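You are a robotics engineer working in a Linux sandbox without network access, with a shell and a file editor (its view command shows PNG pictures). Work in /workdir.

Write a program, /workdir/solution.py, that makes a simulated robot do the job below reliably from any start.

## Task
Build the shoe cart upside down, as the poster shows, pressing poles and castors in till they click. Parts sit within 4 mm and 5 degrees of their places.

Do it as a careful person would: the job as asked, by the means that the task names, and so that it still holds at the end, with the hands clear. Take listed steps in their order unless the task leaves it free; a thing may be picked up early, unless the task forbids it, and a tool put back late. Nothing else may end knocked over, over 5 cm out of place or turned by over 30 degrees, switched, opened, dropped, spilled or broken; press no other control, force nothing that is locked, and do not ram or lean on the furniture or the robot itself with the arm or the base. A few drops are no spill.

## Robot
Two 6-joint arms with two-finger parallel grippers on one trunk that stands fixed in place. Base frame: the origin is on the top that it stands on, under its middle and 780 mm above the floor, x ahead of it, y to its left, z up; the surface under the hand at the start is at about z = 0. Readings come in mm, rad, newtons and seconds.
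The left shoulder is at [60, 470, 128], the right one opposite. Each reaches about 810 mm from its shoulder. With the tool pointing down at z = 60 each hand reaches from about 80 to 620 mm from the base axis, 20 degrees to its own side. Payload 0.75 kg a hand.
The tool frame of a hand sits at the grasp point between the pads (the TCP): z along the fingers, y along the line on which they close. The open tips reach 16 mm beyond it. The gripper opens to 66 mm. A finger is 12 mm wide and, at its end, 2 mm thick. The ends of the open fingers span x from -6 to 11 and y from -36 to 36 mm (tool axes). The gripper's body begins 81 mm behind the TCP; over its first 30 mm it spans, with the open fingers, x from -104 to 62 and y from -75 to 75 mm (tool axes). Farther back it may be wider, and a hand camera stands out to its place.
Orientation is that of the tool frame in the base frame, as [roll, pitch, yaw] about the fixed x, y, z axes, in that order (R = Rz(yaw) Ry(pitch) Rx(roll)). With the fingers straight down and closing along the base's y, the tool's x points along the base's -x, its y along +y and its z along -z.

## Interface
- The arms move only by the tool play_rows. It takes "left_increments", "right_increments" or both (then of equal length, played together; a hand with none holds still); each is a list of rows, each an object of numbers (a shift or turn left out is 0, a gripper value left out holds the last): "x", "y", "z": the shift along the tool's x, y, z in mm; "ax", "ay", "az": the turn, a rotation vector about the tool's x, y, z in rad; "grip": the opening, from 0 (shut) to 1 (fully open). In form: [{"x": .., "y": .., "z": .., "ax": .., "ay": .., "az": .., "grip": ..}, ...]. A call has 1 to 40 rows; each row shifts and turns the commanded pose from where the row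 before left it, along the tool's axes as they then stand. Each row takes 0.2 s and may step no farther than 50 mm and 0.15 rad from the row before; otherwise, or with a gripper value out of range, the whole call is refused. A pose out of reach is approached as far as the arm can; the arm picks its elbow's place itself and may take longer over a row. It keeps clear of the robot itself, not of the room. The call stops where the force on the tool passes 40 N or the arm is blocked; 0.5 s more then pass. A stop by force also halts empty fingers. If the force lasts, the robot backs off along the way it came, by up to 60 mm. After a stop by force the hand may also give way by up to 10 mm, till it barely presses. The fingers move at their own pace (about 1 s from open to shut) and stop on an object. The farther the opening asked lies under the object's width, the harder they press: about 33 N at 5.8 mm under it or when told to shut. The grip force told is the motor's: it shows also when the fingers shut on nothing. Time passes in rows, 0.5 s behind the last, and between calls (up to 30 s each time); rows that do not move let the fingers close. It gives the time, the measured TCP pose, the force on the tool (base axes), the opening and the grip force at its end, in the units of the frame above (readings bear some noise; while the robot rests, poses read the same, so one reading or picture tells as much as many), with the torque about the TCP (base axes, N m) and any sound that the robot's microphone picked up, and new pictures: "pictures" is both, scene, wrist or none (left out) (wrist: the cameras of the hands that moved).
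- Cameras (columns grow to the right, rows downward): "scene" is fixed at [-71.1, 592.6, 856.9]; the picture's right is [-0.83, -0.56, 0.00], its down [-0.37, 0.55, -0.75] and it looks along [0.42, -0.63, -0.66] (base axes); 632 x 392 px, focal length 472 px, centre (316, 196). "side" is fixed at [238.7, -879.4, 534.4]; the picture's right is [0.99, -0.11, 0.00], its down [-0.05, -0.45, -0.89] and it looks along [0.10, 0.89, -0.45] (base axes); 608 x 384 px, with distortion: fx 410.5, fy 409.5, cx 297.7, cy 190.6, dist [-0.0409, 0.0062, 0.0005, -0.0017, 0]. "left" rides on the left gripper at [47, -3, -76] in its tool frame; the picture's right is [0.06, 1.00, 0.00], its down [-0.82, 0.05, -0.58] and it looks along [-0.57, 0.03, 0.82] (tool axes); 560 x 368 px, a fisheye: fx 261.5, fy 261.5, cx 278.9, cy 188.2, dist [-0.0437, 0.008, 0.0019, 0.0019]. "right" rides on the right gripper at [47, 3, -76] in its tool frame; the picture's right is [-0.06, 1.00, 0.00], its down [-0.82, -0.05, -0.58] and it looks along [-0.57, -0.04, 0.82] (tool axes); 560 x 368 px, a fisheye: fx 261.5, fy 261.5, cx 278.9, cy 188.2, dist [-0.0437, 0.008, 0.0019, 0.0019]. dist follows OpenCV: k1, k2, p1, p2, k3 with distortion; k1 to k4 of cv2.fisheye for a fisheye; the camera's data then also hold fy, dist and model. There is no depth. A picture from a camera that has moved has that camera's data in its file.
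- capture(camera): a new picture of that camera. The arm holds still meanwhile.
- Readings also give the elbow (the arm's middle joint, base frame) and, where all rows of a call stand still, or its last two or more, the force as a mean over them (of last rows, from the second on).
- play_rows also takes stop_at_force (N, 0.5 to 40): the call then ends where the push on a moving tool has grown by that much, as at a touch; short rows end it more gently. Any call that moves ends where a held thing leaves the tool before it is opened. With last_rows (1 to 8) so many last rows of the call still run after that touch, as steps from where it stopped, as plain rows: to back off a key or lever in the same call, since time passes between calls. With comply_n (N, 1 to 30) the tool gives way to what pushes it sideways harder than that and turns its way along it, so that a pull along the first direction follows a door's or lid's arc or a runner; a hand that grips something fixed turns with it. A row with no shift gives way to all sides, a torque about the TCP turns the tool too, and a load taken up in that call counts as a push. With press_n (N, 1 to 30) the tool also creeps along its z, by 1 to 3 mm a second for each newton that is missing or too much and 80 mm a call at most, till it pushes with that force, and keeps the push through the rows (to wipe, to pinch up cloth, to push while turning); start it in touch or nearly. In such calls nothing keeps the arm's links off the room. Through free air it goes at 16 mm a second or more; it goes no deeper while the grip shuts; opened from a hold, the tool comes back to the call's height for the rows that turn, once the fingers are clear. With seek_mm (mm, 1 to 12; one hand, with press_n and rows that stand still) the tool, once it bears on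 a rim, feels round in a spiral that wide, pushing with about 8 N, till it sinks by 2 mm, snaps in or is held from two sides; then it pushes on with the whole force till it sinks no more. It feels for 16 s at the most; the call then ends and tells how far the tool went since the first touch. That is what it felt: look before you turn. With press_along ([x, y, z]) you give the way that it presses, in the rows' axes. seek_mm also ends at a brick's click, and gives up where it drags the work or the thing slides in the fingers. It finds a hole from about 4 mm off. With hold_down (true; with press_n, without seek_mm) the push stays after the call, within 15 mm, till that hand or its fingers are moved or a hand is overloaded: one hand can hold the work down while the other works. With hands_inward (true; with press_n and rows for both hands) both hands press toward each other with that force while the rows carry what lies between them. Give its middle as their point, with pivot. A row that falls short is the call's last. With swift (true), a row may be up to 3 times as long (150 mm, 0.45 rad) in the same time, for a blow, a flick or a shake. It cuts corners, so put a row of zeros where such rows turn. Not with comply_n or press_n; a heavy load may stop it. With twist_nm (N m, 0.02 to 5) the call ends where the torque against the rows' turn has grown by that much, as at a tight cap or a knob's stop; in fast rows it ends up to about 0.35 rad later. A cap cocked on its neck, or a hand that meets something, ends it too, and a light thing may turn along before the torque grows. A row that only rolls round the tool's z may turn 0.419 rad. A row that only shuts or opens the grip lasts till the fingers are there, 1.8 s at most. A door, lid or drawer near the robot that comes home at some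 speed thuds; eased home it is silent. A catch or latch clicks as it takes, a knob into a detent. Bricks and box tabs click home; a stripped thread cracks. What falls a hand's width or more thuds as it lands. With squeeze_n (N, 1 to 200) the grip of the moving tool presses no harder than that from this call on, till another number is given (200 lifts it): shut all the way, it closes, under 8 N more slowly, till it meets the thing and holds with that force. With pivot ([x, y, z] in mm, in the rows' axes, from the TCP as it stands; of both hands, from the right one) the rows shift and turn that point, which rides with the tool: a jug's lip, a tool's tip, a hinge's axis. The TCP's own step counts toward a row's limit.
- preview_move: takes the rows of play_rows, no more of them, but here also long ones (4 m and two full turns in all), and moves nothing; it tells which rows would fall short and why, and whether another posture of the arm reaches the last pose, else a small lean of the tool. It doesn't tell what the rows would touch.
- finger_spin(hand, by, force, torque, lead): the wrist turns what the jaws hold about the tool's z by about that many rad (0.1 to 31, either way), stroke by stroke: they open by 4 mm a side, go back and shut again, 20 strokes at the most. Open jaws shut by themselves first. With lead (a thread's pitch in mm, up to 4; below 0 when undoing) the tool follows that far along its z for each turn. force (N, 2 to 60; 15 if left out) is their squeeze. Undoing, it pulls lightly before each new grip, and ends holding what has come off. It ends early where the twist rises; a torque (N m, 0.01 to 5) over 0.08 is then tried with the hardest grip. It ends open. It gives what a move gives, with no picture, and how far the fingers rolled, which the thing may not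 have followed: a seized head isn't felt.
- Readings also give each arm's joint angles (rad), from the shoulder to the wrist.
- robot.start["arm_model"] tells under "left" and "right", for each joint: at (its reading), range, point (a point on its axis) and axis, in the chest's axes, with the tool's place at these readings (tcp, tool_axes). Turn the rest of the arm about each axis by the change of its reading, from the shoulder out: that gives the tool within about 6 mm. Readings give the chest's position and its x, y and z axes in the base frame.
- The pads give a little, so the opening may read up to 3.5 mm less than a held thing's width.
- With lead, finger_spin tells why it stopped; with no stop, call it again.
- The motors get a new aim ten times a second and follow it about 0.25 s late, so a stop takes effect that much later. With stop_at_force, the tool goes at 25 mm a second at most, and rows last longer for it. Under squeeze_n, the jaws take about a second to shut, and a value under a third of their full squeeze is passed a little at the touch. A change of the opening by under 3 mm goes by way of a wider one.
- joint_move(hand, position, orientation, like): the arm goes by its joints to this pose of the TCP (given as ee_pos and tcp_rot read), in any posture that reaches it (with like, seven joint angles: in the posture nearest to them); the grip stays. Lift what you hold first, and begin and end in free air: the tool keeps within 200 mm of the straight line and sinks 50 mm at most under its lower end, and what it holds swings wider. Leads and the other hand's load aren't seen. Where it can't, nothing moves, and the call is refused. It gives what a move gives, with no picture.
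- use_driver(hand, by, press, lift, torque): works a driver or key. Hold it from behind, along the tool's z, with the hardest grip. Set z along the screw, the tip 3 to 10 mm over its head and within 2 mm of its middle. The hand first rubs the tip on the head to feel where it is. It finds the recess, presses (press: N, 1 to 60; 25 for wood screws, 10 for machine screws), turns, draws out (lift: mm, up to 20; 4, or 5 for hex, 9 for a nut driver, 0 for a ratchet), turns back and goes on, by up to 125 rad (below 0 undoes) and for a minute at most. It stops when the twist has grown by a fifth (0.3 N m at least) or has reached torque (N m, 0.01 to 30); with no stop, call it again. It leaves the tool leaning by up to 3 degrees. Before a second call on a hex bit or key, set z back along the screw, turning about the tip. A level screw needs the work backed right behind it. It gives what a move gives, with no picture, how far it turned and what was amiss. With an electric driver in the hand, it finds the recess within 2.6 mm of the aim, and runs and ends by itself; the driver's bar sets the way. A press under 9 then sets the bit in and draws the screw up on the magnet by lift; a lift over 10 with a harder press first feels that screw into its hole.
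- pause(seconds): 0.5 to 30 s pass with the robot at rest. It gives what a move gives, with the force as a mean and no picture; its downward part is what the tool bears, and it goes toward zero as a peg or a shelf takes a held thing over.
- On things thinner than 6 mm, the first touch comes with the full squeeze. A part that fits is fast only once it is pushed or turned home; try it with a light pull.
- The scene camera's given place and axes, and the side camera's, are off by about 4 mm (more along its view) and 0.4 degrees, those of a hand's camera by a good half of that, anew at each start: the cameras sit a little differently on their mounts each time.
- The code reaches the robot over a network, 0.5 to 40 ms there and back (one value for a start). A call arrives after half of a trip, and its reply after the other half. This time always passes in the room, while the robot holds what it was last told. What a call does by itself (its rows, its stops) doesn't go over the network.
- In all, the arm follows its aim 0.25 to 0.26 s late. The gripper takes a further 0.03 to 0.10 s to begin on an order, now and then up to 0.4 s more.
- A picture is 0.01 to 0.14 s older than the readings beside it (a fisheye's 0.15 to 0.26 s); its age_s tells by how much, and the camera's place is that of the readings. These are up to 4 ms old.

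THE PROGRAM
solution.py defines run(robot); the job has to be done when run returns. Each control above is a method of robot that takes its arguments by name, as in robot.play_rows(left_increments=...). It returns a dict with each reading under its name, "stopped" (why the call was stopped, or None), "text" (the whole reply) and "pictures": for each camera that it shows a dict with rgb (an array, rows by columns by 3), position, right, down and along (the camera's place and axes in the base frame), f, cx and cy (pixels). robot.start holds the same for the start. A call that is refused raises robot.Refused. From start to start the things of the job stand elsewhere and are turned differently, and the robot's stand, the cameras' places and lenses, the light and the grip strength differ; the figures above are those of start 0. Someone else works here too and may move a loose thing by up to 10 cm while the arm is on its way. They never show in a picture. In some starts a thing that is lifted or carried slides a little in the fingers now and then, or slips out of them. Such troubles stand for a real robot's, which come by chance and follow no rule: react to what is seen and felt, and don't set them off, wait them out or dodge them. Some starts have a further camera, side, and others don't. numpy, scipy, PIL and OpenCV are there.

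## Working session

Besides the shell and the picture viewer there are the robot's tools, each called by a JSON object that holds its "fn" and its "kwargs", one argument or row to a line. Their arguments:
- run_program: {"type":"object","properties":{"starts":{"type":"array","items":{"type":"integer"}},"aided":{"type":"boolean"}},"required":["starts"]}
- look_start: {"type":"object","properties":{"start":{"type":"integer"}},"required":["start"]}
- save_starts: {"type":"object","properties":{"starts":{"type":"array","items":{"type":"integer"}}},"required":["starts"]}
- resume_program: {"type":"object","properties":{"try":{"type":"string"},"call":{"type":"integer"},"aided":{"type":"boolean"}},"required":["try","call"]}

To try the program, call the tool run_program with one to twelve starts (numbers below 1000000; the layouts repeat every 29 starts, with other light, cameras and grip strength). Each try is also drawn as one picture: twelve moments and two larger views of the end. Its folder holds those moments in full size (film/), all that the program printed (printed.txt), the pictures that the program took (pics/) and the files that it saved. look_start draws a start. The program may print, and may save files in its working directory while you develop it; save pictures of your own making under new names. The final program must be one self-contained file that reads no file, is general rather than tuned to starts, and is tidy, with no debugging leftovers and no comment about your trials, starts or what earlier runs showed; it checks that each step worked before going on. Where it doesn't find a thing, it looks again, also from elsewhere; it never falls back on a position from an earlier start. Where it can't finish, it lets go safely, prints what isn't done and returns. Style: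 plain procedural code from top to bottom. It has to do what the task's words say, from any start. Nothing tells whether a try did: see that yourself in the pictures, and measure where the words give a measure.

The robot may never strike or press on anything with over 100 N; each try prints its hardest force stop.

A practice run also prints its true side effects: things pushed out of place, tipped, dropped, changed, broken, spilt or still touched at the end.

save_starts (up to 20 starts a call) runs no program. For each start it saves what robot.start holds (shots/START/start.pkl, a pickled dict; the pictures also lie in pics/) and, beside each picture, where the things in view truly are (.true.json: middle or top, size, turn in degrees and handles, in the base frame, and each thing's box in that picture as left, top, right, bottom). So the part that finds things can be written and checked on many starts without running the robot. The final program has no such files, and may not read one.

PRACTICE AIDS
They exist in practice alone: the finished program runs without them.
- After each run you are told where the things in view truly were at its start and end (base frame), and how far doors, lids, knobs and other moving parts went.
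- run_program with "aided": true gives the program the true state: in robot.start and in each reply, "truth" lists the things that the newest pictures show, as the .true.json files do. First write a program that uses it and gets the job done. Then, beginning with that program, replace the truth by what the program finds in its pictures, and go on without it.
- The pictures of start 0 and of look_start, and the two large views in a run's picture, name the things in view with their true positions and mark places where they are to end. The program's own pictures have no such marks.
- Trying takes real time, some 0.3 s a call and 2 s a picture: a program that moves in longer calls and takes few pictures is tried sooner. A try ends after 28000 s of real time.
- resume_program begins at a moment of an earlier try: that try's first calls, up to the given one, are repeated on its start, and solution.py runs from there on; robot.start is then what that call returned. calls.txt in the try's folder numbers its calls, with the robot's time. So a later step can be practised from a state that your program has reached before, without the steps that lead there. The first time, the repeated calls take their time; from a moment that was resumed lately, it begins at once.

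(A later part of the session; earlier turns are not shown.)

View /workdir/runs/027_start25/film.png

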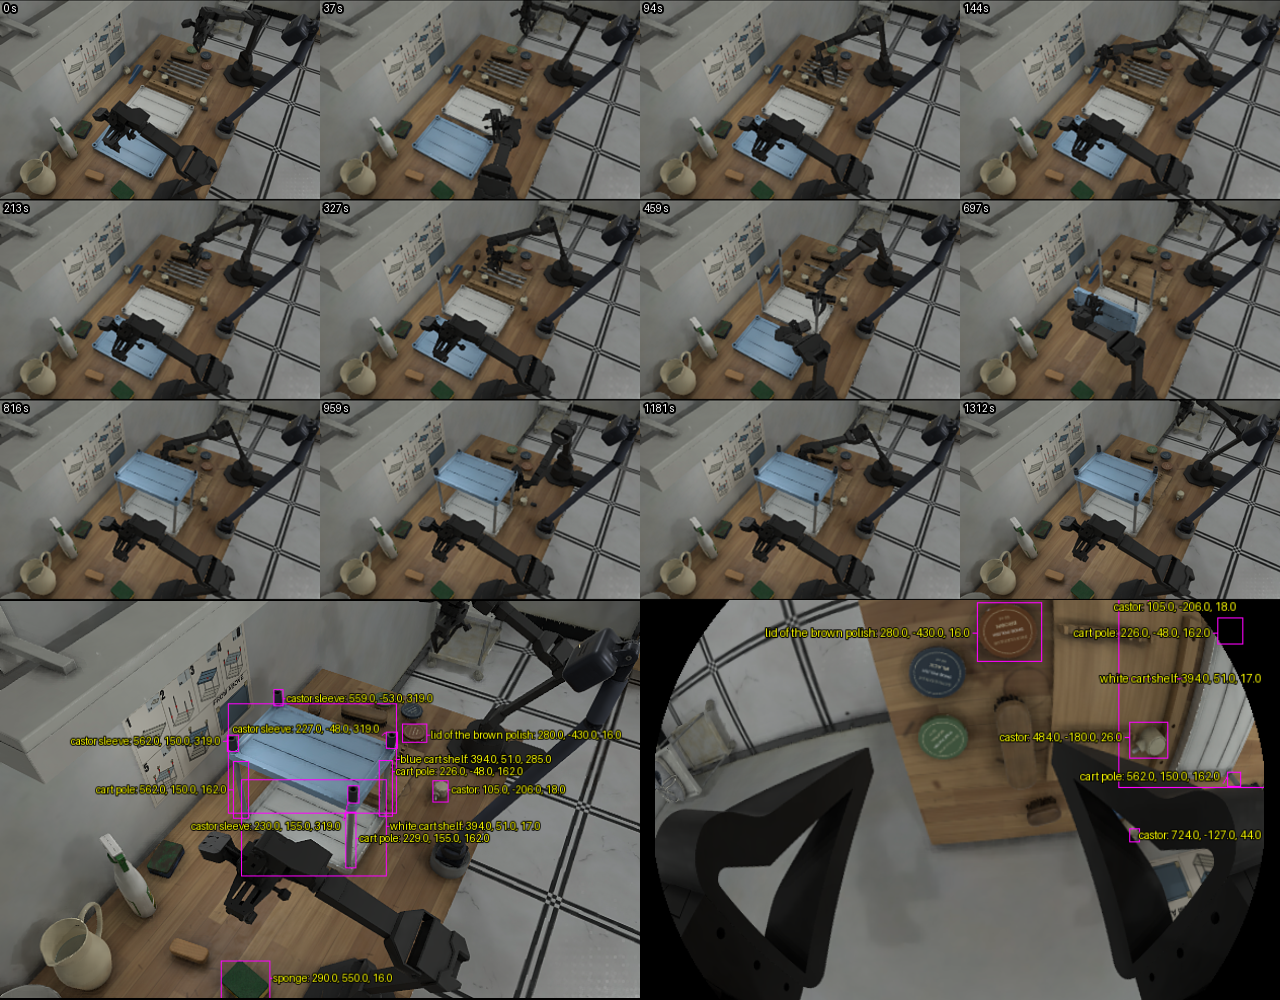

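```bash
cd /workdir; ls; wc -l src/*.py; ls runs | tail -20
```

```text
__pycache__
base.py
build.py
cal0.pkl
cal6.pkl
castors.pkl
close.pkl
core.py
data.py
dev.py
dry
dry.py
dryall.sh
ed.py
exp.py
hooks.py
job.py
mont.py
mot.py
o5.txt
o6.txt
obs.pkl
off.py
pics
runs
see.py
shots
sim.py
solution.py
src
src_bak1
start0
survey.pkl
t1.py
t10.py
t11.py
t12.py
t13.py
t14.py
t15.py
t15b.py
t16.py
t17.py
t18.py
t19.py
t2.py
t20.py
t21.py
t22.py
t23.py
t24.py
t25.py
t26.py
t27.py
t28.py
t29.py
t3.py
t30.py
t31.py
t32.py
t33.py
t34.py
t35.py
t4.py
t40.py
t41.py
t42.py
t43.py
t5.py
t6.py
t7.py
t8.py
t9.py
tab.py
v
vis.py
   108 src/10_geometry.py
   155 src/20_shapes.py
   106 src/30_arm.py
   161 src/40_paths.py
   136 src/50_motion.py
   317 src/60_vision.py
   212 src/70_find.py
   108 src/75_calibrate.py
   112 src/78_survey.py
   150 src/80_grips.py
   178 src/82_pick.py
   219 src/84_fit.py
   197 src/86_shelf.py
   131 src/95_job.py
  2290 total
022_start17
022_start25
022_start4
022_start6
022_start9
023_start6
024_start12
024_start17
024_start4
024_start6
025_start6
026_start6
027_start10
027_start12
027_start17
027_start21
027_start25
027_start3
027_start4
027_start6
```

```bash
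cd /workdir; cat src/10_geometry.py src/20_shapes.py src/30_arm.py
```

```text
"""Builds the shoe cart upside down: four poles into the white shelf, the blue shelf onto the
poles, then a sleeve and a castor at each corner.

Everything is located by fitting shape models to the edges in the pictures. The same fits
calibrate the arms, and guide each part onto its seat while the free hand's camera watches.
Lengths are in mm, angles in rad, and poses are 4x4 matrices (or stacks of them).
"""
from functools import lru_cache
from itertools import permutations, product
from types import SimpleNamespace as Record

import cv2
import numpy as np
from numpy.linalg import inv, norm
from scipy.optimize import least_squares
from scipy.spatial import ConvexHull
from scipy.spatial.transform import Rotation

DEG = np.pi / 180
S = Record()  # all that is known of the robot and the parts; filled in by begin()


class Trouble(Exception):
    """A step did not work out."""


# ---------------------------------------------------------------- geometry

def unit(v):
    return v / np.maximum(norm(v, axis=-1, keepdims=True), 1e-12)


def grid(*axes):
    """All combinations of the given values, one to a row."""
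    return np.stack(np.meshgrid(*axes, indexing="ij"), -1).reshape(-1, len(axes)).astype(float)


def steps(first, last, step):
    return np.arange(first, last + step / 2, step)


def frame(rotation, position):
    T = np.zeros(np.broadcast_shapes(np.shape(rotation)[:-2], np.shape(position)[:-1]) + (4, 4))
    T[..., :3, :3], T[..., :3, 3], T[..., 3, 3] = rotation, position, 1
    return T


def at(position):
    return frame(np.eye(3), position)


def shift(x=0, y=0, z=0):
    return at(np.stack(np.broadcast_arrays(x, y, z), -1))


def turn(axis, angle):
    i, j = (axis + 1) % 3, (axis + 2) % 3
    T = np.zeros(np.shape(angle) + (4, 4))
    T[..., axis, axis] = T[..., 3, 3] = 1
    T[..., i, i] = T[..., j, j] = np.cos(angle)
    T[..., j, i], T[..., i, j] = np.sin(angle), -np.sin(angle)
    return T


def rx(angle):
    return turn(0, angle)


def ry(angle):
    return turn(1, angle)


def rz(angle):
    return turn(2, angle)


def twist(x):
    """The pose for a shift and a rotation vector."""
    x = np.array(x, float)
    return frame(Rotation.from_rotvec(x[..., 3:]).as_matrix(), x[..., :3])


def untwist(T):
    return np.concatenate([T[..., :3, 3], Rotation.from_matrix(T[..., :3, :3]).as_rotvec()], -1)


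def apply(T, points):
    return np.asarray(points, float) @ np.swapaxes(T[..., :3, :3], -1, -2) + T[..., None, :3, 3]


def heading(T):
    return np.arctan2(T[1, 0], T[0, 0])


def raised(T, height):
    return shift(z=height) @ T


def backed(T, length):
    return T @ shift(z=-length)


def between(A, B, share):
    """Poses on the straight way from A to B."""
    x = untwist(inv(A) @ B)
    return A @ twist(np.multiply.outer(share, x))


# ---------------------------------------------------------------- shapes

def block(x, y, z, corner=0):
    """A box over the given ranges, its upright edges rounded: its middle, half sizes, radius."""
    low, high = np.array([x, y, z], float).T
    return at((low + high) / 2), (high - low) / 2 - [corner, corner, 0], corner


def rod(radius, z, x=0, y=0):
    return block((x - radius, x + radius), (y - radius, y + radius), z, radius)


def moved(T, one):
    return (T @ one[0],) + one[1:]


def ring(radius, z, x=0, y=0, angles=steps(0, 345, 15) * DEG):
    return np.c_[x + radius * np.cos(angles), y + radius * np.sin(angles), np.full(len(angles), z)]


def hull(*points, creased=True):
    """A convex solid: its face planes, and its edges as two ends and two face normals each."""
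    points = np.vstack(points)
    convex = ConvexHull(points)
    face, k = np.nonzero(convex.neighbors > np.arange(len(convex.neighbors))[:, None])
    normals = convex.equations[:, :3]
    edges = np.stack([points[convex.simplices[face, (k + 1) % 3]],
                      points[convex.simplices[face, (k + 2) % 3]],
                      normals[face], normals[convex.neighbors[face, k]]], 1)
    bend = (edges[:, 2] * edges[:, 3]).sum(1)
    middle = points.mean(0)
    return Record(points=points, planes=np.unique(convex.equations.round(5), axis=0),
                  edges=edges[bend < .9999], crease=creased & (bend[bend < .9999] < .6),
                  middle=middle, radius=norm(points - middle, axis=1).max())


def block_hull(one, creased=True):
    T, half, corner = one
    rims = [ring(corner, z, x, y) for x, y, z in grid(*zip(-half, half))]
    return hull(apply(T, np.unique(np.vstack(rims), axis=0)), creased=creased)


def block_balls(one):
    """Balls (x, y, z, radius) that fill a block."""
    T, half, corner = one
    half = half + [corner, corner, 0]
    radius = half.min()
    counts = np.ceil(2 * (half - radius) / max(1.4 * radius, 9)).astype(int) + 1
    centres = grid(*[np.linspace(-a, a, n) for a, n in zip(half - radius, counts)])
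    return np.c_[apply(T, centres), np.full(len(centres), radius)]


def loop(points, normal):
    """A closed line drawn on a face."""
    return np.stack([points, np.roll(points, -1, 0), np.broadcast_to(normal, points.shape)], 1)


def shape(blocks, solids=None, lines=(), step=3, colour=None):
    """Blocks and balls serve to keep clear of a thing, the rest to recognise it."""
    solids = [block_hull(b) for b in blocks] if solids is None else solids
    for one, other in permutations(solids, 2):
        outside = (one.edges[:, :2].mean(1) @ other.planes[:, :3].T + other.planes[:, 3]).max(1) > -.1
        one.edges, one.crease = one.edges[outside], one.crease[outside]
    return Record(blocks=blocks, balls=np.vstack([block_balls(b) for b in blocks]), solids=solids,
                  lines=np.vstack([np.zeros((0, 3, 3)), *lines]), step=step, colour=colour)


def shelf_shape(bore, colour):
    slab = block((-180, 180), (-115, 115), (0, 24.2), 13)
    bosses = [rod(13.4, (24.2, SHELF_TOP), x, y) for x, y in SOCKETS]
    solids = [block_hull(b) for b in bosses]
    for solid in solids:  # a boss's top must not hide the edge of its bore, which lies just below
        solid.planes[solid.planes[:, 2] > .9, 3] += 1.5
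    bores = [loop(ring(bore, 33, x, y)[::-1], (0, 0, 1)) for x, y in SOCKETS]
    deck = block((-180, 180), (-115, 115), (0, DECK), 13)
    return shape([deck] + bosses, [block_hull(slab, False)] + solids, bores, 5, colour)


def pole_shape():
    tube, tip = rod(8, (0, 260)), rod(5.5, (260, 308))
    point = hull(ring(5.5, 260), ring(5.5, 302), ring(3.5, 308))
    return shape([tube, tip], [block_hull(tube), point], step=4, colour=GREY)


def sleeve_shape():
    bores = [loop(ring(6, 0), (0, 0, -1)), loop(ring(6, 34), (0, 0, 1))]
    return shape([rod(11, (0, 34))], lines=bores, step=2.5, colour=BLACK)


def castor_shape():
    wheels, stem = moved(AXLE, rod(20, (-17.1, 17.1))), rod(3.9, (0, 15))
    arc = np.linspace(82, 276, 19) * DEG
    hood = hull(*[apply(AXLE, ring(22.4, z, angles=arc)) for z in (-16.8, 16.8)], creased=False)
    solids = [block_hull(wheels), hood, hull(ring(10.2, 15), ring(7.8, 38.4)), block_hull(stem)]
    return shape([moved(AXLE, rod(21.5, (-17.5, 17.5))), rod(10.2, (15, 36)), stem], solids,
                 step=2.5, colour=CREAM)


def rack_shape():
    """The board with the poles' cradles and the castors' bar, about the middle of the poles."""
    board, bar = block((-175, 167), (-80, 190), (-28, -20)), block((-165, 165), (145, 173), (-20, 0))
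    cradles = [block((x - 6, x + 6), (-74, 74), (-20, -3)) for x in (-112, 67)]
    return shape([board, bar] + cradles, [block_hull(board), block_hull(bar)], step=6, colour=WOOD)


@lru_cache(None)
def finger_shape(gap):
    """Both fingers in the tool frame, at an opening of so many whole mm."""
    pieces = [((-3, 9.5), (0, 4), (9, 17)), ((-6, 12.5), (0, 8), (-2, 9)),
              ((-10, 16), (0, 13), (-18, -2)), ((-15, 21), (0, 21), (-38, -18)),
              ((-19, 26), (4, 30), (-81, -38))]
    blade = np.array([(8.4, 0, 17), (-1.5, 0, 17), (8.4, 1.5, 17), (-1.5, 1.5, 17), (21, 6, -38),
                      (21, 21, -38), (-19, 6.5, -57), (-19, 22, -57), (10, 6, -60)])
    knuckle = np.vstack([ring(12, y, 14, -48)[:, [0, 2, 1]] for y in (7.5, 30)])
    root = grid((-19, 23), (7, 28), (-57, -75))
    blocks = [block(x, sorted(side * (np.array(y) + gap / 2)), z)
              for side in (1, -1) for x, y, z in pieces]
    solids = [hull((points + [0, gap / 2, 0]) * [1, side, 1], creased=False)
              for points in (blade, knuckle, root) for side in (1, -1)]
    return shape(blocks, solids)


# A part's frame has z up as the part is fitted, and its origin at the part's lower end.
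SOCKETS = np.array([(166.2, 101.3), (166.2, -101.3), (-166.2, 101.3), (-166.2, -101.3)])
DECK, SHELF_TOP = 20.5, 34
AXLE = shift(11.7, 0, 46.2) @ rx(90 * DEG)  # the frame of a castor's wheels, z along the axle
# Colours: brightness, redness and greenness against the white shelf (as logarithms), and their spread.
WHITE = (-.1, .02, 0), (.4, .13, .05)
BLUE = (-.2, -.35, .02), (.45, .17, .06)
GREY = (-.5, .01, 0), (.28, .12, .04)
BLACK = (-1.65, .01, -.015), (.6, .18, .06)
CREAM = (-.3, .18, .047), (.45, .11, .03)
WOOD = (-.68, .49, .03), (.6, .2, .06)
DARKEST = -1.9
SHAPES = {"white shelf": shelf_shape(8.3, WHITE), "blue shelf": shelf_shape(6.4, BLUE),
          "pole": pole_shape(), "sleeve": sleeve_shape(), "castor": castor_shape(),
          "rack": rack_shape()}
# The cylinder by which a small part is first recognised, and where it is in the part.
DRUMS = {"sleeve": (shape([rod(11, (-17, 17))], step=2.5, colour=BLACK), shift(z=17)),
         "castor": (shape([rod(21.4, (-17, 17))], step=3.5, colour=CREAM), AXLE)}

PALM = shape([block((-25, 25), (-76, 76), (-117, -81)), block((28, 64), (-12, 12), (-102, -76)),
              block((-42, 20), (-22, 22), (-152, -117)), block((-122, -40), (-22, 22), (-152, -98)),
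              rod(42, (-240, -150))])
FOREARM = shape([rod(34, (0, 270)), rod(45, (-40, 110))])
UPPER_ARM = shape([rod(48, (190, 330))])
ARM_BASE = shape([rod(105, (-128, -105)), rod(70, (-105, 45))])
MAST = shape([rod(55, (0, 105)), moved(shift(10, 0, 85) @ ry(-19 * DEG), rod(25, (0, 700)))])

# The table, the wall, the lamp over the table and the corner in which the tall things stand.
ROOM = [block((-300, 900), (-1200, 1200), (-100, 0)), block((745, 900), (-1200, 1200), (0, 1200)),
        block((560, 750), (-200, 600), (600, 1200)), block((535, 750), (415, 1200), (0, 280))]
SIDE_CLUTTER = [block((150, 750), (-1200, -420), (0, 50)), block((150, 750), (460, 1200), (0, 50))]


# ---------------------------------------------------------------- the arms' kinematics

OTHER = {"left": "right", "right": "left"}
SENSE = {"left": -1, "right": 1}
SHOULDER = {"left": shift(60, 470, 128), "right": shift(60, -470, 128)}
UPPER_LENGTH, FOREARM_LENGTH, HAND_LENGTH, ELBOW_OFFSET = 305.94, 300, 199.7, .1974
# The ranges used keep the elbow bent, and the wrist on one side of its singularity.
LOW = np.array([-1.6, -1.5, .48, -2.95, .3, -2.95])
HIGH = np.array([2.4, 1.15, 2.8, 2.95, 2.12, 2.95])
REST = np.array([-.1, -.55, 1.75, 0, 1.75, 0])
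BACKLASH = np.array([.25, .14, .13, .22, .15, .5]) * DEG
STIFFNESS = np.array([100, 200, 400, 72, 125, 30])  # N m / rad

# An arm's errors: six joint offsets, the sag of shoulder and elbow, the tool's shift and tilt,
# and the base's shift and tilt.
ERROR_SPREAD = np.array([.02, .008, .008, .04, .04, .04, .01, .01,
                         1.5, 1.5, 3, .003, .003, 4, 4, 3, .003, .003])


def links(hand, q):
    """The frames of the upper arm, the forearm and the tool, for joints as they are read."""
    q, sense = np.moveaxis(q, -1, 0), SENSE[hand]
    upper = SHOULDER[hand] @ rz(sense * q[0]) @ ry(q[1] + ELBOW_OFFSET)
    fore = upper @ shift(z=UPPER_LENGTH) @ ry(q[2] - ELBOW_OFFSET)
    wrist = fore @ shift(z=FOREARM_LENGTH) @ rz(sense * q[3]) @ ry(q[4]) @ rz(sense * q[5])
    return upper, fore, wrist @ shift(z=HAND_LENGTH)


def read_pose(hand, q):
    return links(hand, q)[2]


def leverage(q):
    """How strongly the arm's weight turns each joint."""
    q = np.moveaxis(q, -1, 0)
    sin, cos = np.sin(q[1] + q[2]), np.cos(q[1] + q[2])
    elbow = sin + .27 * (sin * np.cos(q[4]) + cos * np.sin(q[4]) * np.cos(q[3]))
    return np.stack([0 * sin, elbow + 1.2 * np.sin(q[1] + ELBOW_OFFSET), elbow,
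                     sin * np.sin(q[3]) * np.sin(q[4]),
                     sin * np.cos(q[3]) * np.cos(q[4]) + cos * np.sin(q[4]), 0 * sin], -1)


def joint_errors(q, errors):
    return errors[:6] + leverage(q) * [0, .5 * errors[6], .4 * errors[7], .004, -.007, 0]


def end_errors(hand, errors):
    """How the arm's base and its tool lie off their places."""
    base = SHOULDER[hand] @ twist(np.r_[errors[13:], 0]) @ inv(SHOULDER[hand])
    return base, twist(np.r_[errors[8:13], 0])


def true_pose(hand, q, errors=None):
    errors = S.errors[hand] if errors is None else errors
    base, tip = end_errors(hand, errors)
    return base @ read_pose(hand, q + joint_errors(q, errors)) @ tip


def tool(hand):
    return true_pose(hand, S.q[hand])


def posture(hand, T):
    """The joint readings at which the tool truly is at T, and whether the arm can take them."""
    base, tip = end_errors(hand, S.errors[hand])
    T, sense = inv(base @ SHOULDER[hand]) @ T @ inv(tip), SENSE[hand]
    x, y, z = np.moveaxis(backed(T, HAND_LENGTH)[..., :3, 3], -1, 0)
    a, b, c = UPPER_LENGTH, FOREARM_LENGTH, np.sqrt(x * x + y * y + z * z)
    yaw, lean = np.arctan2(y, x), np.arctan2(np.hypot(x, y), z)
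    upper = lean - np.arccos(np.clip((a * a + c * c - b * b) / (2 * a * c), -1, 1))
    fore = lean + np.arccos(np.clip((b * b + c * c - a * a) / (2 * b * c), -1, 1))
    W = ry(-fore) @ rz(-yaw) @ T
    q = np.stack([sense * yaw, upper - ELBOW_OFFSET, fore - upper + ELBOW_OFFSET,
                  sense * np.arctan2(W[..., 1, 2], W[..., 0, 2]),
                  np.arccos(np.clip(W[..., 2, 2], -1, 1)),
                  sense * np.arctan2(W[..., 2, 1], -W[..., 2, 0])], -1)
    q = q - joint_errors(q, S.errors[hand])
    return q, ((q > LOW) & (q < HIGH)).all(-1)


def strain(q):
    """A cost that grows as a posture nears the ends of the joints' ranges."""
    room = np.minimum(q - LOW, HIGH - q) / [.2, .2, .6, .3, .3, .3]
    return (np.clip(1 - room, 0, 1) ** 2).sum(-1)


def jacobian(hand, q, pose=np.eye(4)):
    """For each joint's turn, the motion of a point that has that pose in the tool's frame."""
    poses = read_pose(hand, q + np.vstack([np.zeros(6), 1e-4 * np.eye(6)])) @ pose
    return (poses[1:, :3, 3] - poses[0, :3, 3]) * 1e4


def bend_under(hand, q, force):
    """How far the joints give to a force on the tool."""
    return jacobian(hand, q) @ force / STIFFNESS / 1000


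def lead(hand, q, way):
    """How far the command has to lie beyond the joints for weight and for friction."""
    lever = leverage(q)
    weight = lever * [0, -14.5, 0, 6, -4.8, 0] + [0, 0, -6.5, 0, 0, 0]
    friction = [3.2, 8, 5.7, 3.2, 4, 4.5] + np.abs(lever) * [0, 7, 2.5, 3, 0, 0]
    load = WEIGHT[S.held[hand].kind] if S.held[hand] else 0
    return (weight + way * friction) / 1000 + way * BACKLASH + bend_under(hand, q, [0, 0, load])
```

```bash
cd /workdir; cat src/40_paths.py src/50_motion.py
```

```text
# ---------------------------------------------------------------- what stands where

WEIGHT = {"blue shelf": 4, "pole": .6, "sleeve": .1, "castor": .3}  # N
MIDDLE = {"white shelf": 17, "blue shelf": 17, "pole": 154, "sleeve": 17, "castor": 40, "rack": 0}
FIXTURES = [(MAST, np.eye(4))] + [(ARM_BASE, SHOULDER[hand]) for hand in OTHER]


def new_part(kind, pose):
    """A part's pose is given in the frame of what it is on: the table, the cart or a hand."""
    part = Record(kind=kind, on="table", pose=pose, corner=None, inspected=False, misses=0)
    S.parts.append(part)
    return part


def place_of(part):
    if part.on == "table":
        return part.pose
    return (S.white.pose if part.on == "cart" else tool(part.on)) @ part.pose


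def middle_of(part):
    return (place_of(part) @ shift(z=MIDDLE[part.kind]))[:3, 3]


def body(part):
    return SHAPES[part.kind], place_of(part)


def hand_bodies(T, gap):
    return [(finger_shape(round(gap)), T), (PALM, T)]


def arm_bodies(hand, q=None):
    q = S.q[hand] if q is None else q
    upper, fore, _ = links(hand, q)
    return [(UPPER_ARM, upper), (FOREARM, fore)] + hand_bodies(true_pose(hand, q), opening(hand))


def blocks_of(bodies):
    return [moved(T, one) for form, T in bodies for one in form.blocks]


def cart_core():
    """A block that keeps the arms from reaching through the cart, unless a part has fallen into it."""
    core = [moved(S.white.pose, block((-120, 120), (-50, 50), (0, 268)))]
    inside = any(clearance(np.r_[middle_of(p), 55][None], core) < 0
                 for p in S.parts if p.on == "table" and p.kind in DRUMS)
    return [] if inside else core


def built_cart():
    """The blocks of the poles and the blue shelf as they will stand."""
    bodies = [(SHAPES["pole"], S.white.pose @ shift(x, y, SEAT["pole"])) for x, y in SOCKETS]
    return blocks_of(bodies + [(SHAPES["blue shelf"], S.white.pose @ shift(z=SEAT["blue shelf"]))]) + cart_core()


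def obstacles(hand=None, but=None):
    """The blocks that an arm has to keep clear of; with no hand named, the arms are left out."""
    bodies = FIXTURES + (arm_bodies(OTHER[hand]) if hand else [])
    bodies += [body(part) for part in S.parts if part is not but
               and (part.on not in OTHER or part.on == OTHER.get(hand))]
    return ROOM + blocks_of(bodies) + (cart_core() if S.blue.on == "cart" else [])


def clearance(balls, blocks, far=40):
    """For each set of balls, its least distance from the blocks, told up to far."""
    flat = balls.reshape(-1, 4).T.astype(np.float32)
    least = np.full(flat.shape[1], far, np.float32)
    reach = flat[3] + far
    for T, half, corner in blocks:
        extent = np.abs(T[:3, :3]) @ (half + [corner, corner, 0])
        near = np.flatnonzero(np.abs(flat[1] - np.float32(T[1, 3])) - reach < extent[1])
        for k in (2, 0):
            near = near[np.abs(flat[k, near] - T[k, 3]) - reach[near] < extent[k]]
        if len(near):
            x, y, z = np.abs(T[:3, :3].T @ (flat[:3, near] - T[:3, 3:])) - half[:, None]
            side = np.hypot(x.clip(0), y.clip(0)) + np.maximum(x, y).clip(None, 0) - corner
            distance = np.hypot(side.clip(0), z.clip(0)) + np.maximum(side, z).clip(None, 0)
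            least[near] = np.minimum(least[near], distance - flat[3, near])
    return least.reshape(balls.shape[:-1]).min(-1)


def balls_at(form, T, pad=0):
    centres = apply(T, form.balls[:, :3])
    return np.concatenate([centres, 0 * centres[..., :1] + form.balls[:, 3:] + pad], -1)


def forearm_clearance(hand, q, kind, pose):
    """The room between the forearm and a part that its hand holds at that pose."""
    _, fore, T = links(hand, q)
    return clearance(balls_at(SHAPES[kind], inv(fore) @ T @ pose), FOREARM.blocks)


def arm_clearance(hand, q, gap, blocks, load=None, in_transit=False):
    """The room round an arm at q. Only in transit must fingers and load stay over the clutter."""
    upper, fore, _ = links(hand, q)
    T = true_pose(hand, q)
    clutter = [moved(shift(z=S.clutter_height if in_transit else 18), ROOM[0])] + SIDE_CLUTTER
    bulk = [balls_at(UPPER_ARM, upper, 6), balls_at(FOREARM, fore, 6), balls_at(PALM, T, 6)]
    fine = [balls_at(finger_shape(round(gap)), T)]
    fine += [balls_at(SHAPES[load.kind], T @ load.pose)] if load else []
    room = np.minimum(clearance(np.concatenate(bulk, -2), blocks + clutter),
                      clearance(np.concatenate(fine, -2), blocks + clutter * in_transit))
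    return np.minimum(room, forearm_clearance(hand, q, load.kind, load.pose)) if load else room


# ---------------------------------------------------------------- paths

JOINT_SCALE = np.array([550, 550, 450, 220, 260, 130])  # roughly how far the hand sweeps, mm / rad


def sweep(a, b):
    return norm((a - b) * JOINT_SCALE, axis=-1)


def route(hand, goal, margin):
    """Postures that lead to the goal with the margin kept, or None. Two random trees are grown."""
    blocks, start = obstacles(hand), S.q[hand].copy()

    def room(q):
        return arm_clearance(hand, q, opening(hand), blocks, S.held[hand], True)

    ends = np.array([start, goal])
    room_at_ends = room(ends) - 1.5

    def free_part(a, b):
        """The postures from a toward b that are free, and whether they get there."""
        q = np.linspace(a, b, int(sweep(a, b) / margin) + 2)[1:]
        needed = (room_at_ends + .12 * sweep(q[:, None], ends)).min(1).clip(None, margin)
        count = np.r_[room(q) >= needed, False].argmin()
        return q[:count], count == len(q)

    def grow(tree, target, length):
        k = sweep(np.array([branch[-1] for branch in tree]), target).argmin()
        root = tree[k][-1]
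        share = min(1, length / max(sweep(root, target), 1e-6))
        q, arrived = free_part(root, root + (target - root) * share)
        if len(q):
            tree.append(tree[k] + [q[-1]])
        return len(q) > 0, arrived

    trees, path = ([[start]], [[goal]]), None
    for k in range(900):
        near, far = trees[k % 2], trees[1 - k % 2]
        centre = ends[S.random.integers(2)] if k % 3 else REST
        sample = np.clip(centre + S.random.normal(size=6) * [.4, .4, .4, .8, .6, .8], LOW, HIGH)
        if (k == 0 or grow(near, sample, 220)[0]) and grow(far, near[-1][-1], np.inf)[1]:
            path = trees[0][-1] + trees[1][-1][-2::-1]
            break
    for _ in range(30 if path else 0):
        if len(path) < 3:
            break
        i, j = sorted(S.random.choice(len(path) - 1, 2, replace=False))
        a, b = (path[k] + (path[k + 1] - path[k]) * S.random.random() for k in (i, j))
        if free_part(path[i], path[j + 1])[1]:
            path = path[:i + 1] + path[j + 1:]
        elif free_part(a, b)[1]:
            path = path[:i + 1] + [a, b] + path[j + 1:]
    return path and path[1:]


# ---------------------------------------------------------------- moving the arms

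def read_joints(hand):
    return np.delete(np.array(S.reply[hand + "_joint angles"], float), 2)


def opening(hand):
    return S.reply[hand + "_finger_gap"]


def call(control, **arguments):
    """Use a control of the robot, and keep track of the joints within their backlash."""
    try:
        reply = getattr(S.robot, control)(**arguments)
    except S.robot.Refused as refusal:
        raise Trouble(f"{control} was refused: {refusal}")
    S.reply = {**S.reply, **reply}
    S.clicks += "snap" in reply["text"] or "click" in reply["text"]
    for hand in OTHER:
        q = read_joints(hand)
        S.q[hand] = np.clip(S.q[hand], q - BACKLASH, q + BACKLASH)
    return reply


def take_up(hand):
    """Command the joints to where they are, so that the commanded posture is known."""
    q = read_joints(hand)
    S.command[hand], S.trim[hand] = q + lead(hand, q, 0), np.zeros(6)
    T = read_pose(hand, S.command[hand])
    call("joint_move", hand=hand, position=T[:3, 3].tolist(),
         orientation=Rotation.from_matrix(T[:3, :3]).as_euler("xyz").tolist(),
         like=np.insert(S.command[hand], 2, 0).tolist())


def drive(hand, commands, pace):
    """Lead the command through the given postures, by about pace mm a row."""
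    way = [S.command[hand]]
    for q in commands:
        probe = read_pose(hand, np.linspace(way[-1], q, 9))
        moves = 8 * untwist(inv(probe[:-1]) @ probe[1:])
        count = max(norm(moves[:, :3], axis=1).max() / pace, np.abs(q - way[-1]).max() / .16,
                    norm(moves[:, 3:], axis=1).max() / min(.13, pace / 200))
        way += list(np.linspace(way[-1], q, int(count) + 2)[1:])
    poses = read_pose(hand, np.array(way))
    rows = [dict(zip(("x", "y", "z", "ax", "ay", "az"), row))
            for row in untwist(inv(poses[:-1]) @ poses[1:]).tolist()]
    for first in range(0, len(rows), 40):
        reply = call("play_rows", **{hand + "_increments": rows[first:first + 40]})
        if reply["stopped"]:
            take_up(hand)
            raise Trouble(f"the {hand} arm stopped: {reply['stopped']}")
    S.command[hand] = way[-1]


def follow(hand, path, pace):
    """Take the joints through the postures, leading them by what weight and friction take."""
    way = np.vstack([S.q[hand], path])
    signs = np.clip(np.diff(way, axis=0) / .002, -1, 1)
    drive(hand, [q + lead(hand, q, sign) + S.trim[hand] for q, sign in zip(path, signs)], pace)
    last_run = np.zeros(6)
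    for q in way:
        last_run = np.where(np.abs(way[-1] - q) > .012, np.sign(way[-1] - q), last_run)
    turned = (last_run != 0) & (last_run * (way[-1] - way[0]) < .012)
    S.q[hand] = np.where(turned, read_joints(hand) - last_run * BACKLASH, S.q[hand])


def within_limits(q):
    """Whether the joints can go there at a pinch."""
    return np.all((q > LOW - .09) & (q < HIGH + .07))


def reach(hand, T):
    q = posture(hand, T)[0]
    if not within_limits(q):
        raise Trouble(f"out of the {hand} arm's reach")
    return q


def travel(hand, goal):
    """Go to a posture, round all that is in the way."""
    if sweep(S.q[hand], goal) > 8:
        path = route(hand, goal, S.margin) or route(hand, goal, S.margin / 2)
        if not path:
            raise Trouble(f"no way for the {hand} arm")
        S.trim[hand] = np.zeros(6)
        follow(hand, path, 30 if S.held[hand] else 42)


def straight_way(start, poses, pace):
    """Poses about pace apart on the straight ways from the start through the given ones."""
    way = [start]
    for T in np.reshape(poses, (-1, 4, 4)):
        count = int(norm(untwist(inv(way[-1]) @ T) * [1, 1, 1, 150, 150, 150]) / pace) + 1
        way += list(between(way[-1], T, np.arange(1, count + 1) / count))
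    return np.array(way[1:])


def glide(hand, poses, pace):
    """Go straight to a tool pose, or through several."""
    way = reach(hand, straight_way(tool(hand), poses, pace))
    if np.abs(np.diff(np.vstack([S.q[hand], way]), axis=0)).max() > 1:
        raise Trouble(f"the {hand} wrist cannot turn that way")
    follow(hand, way, 1.5 * pace)


def settle(hand, q, way, levers, tolerance):
    """Bring the joints just to q. They stick, so those whose errors count, by their levers,
    are tried again and again, each with a short run in its way."""
    tried = np.zeros(6, bool)
    for k in range(6):
        shares = levers * (q - S.q[hand])[:, None]
        if norm(shares.sum(0)) < tolerance * (1 + k / 5):
            break
        again = norm(shares, axis=1) > min(tolerance, norm(shares, axis=1).max()) / 2
        S.trim[hand] = np.clip(S.trim[hand] + .75 * (again & tried) * (q - S.q[hand]), -.03, .03)
        for sign, goal in ((-1, q - way * 2 / JOINT_SCALE), (1, q)):
            command = goal + lead(hand, q, sign * way) + S.trim[hand]
            drive(hand, [np.where(again, command, S.command[hand])], 8)
        tried |= again


def relax(hand):
    """Command the arm to where it is, so that it neither pushes nor pulls."""
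    drive(hand, [S.q[hand] + lead(hand, S.q[hand], 0) + S.trim[hand]], 8)


def set_fingers(hand, gap):
    call("play_rows", **{hand + "_increments": [{"grip": float(np.clip(gap / 66, 0, 1))}]})


def rest(hand):
    travel(hand, REST)
    if not S.held[hand] and opening(hand) < 60:
        set_fingers(hand, 66)
```

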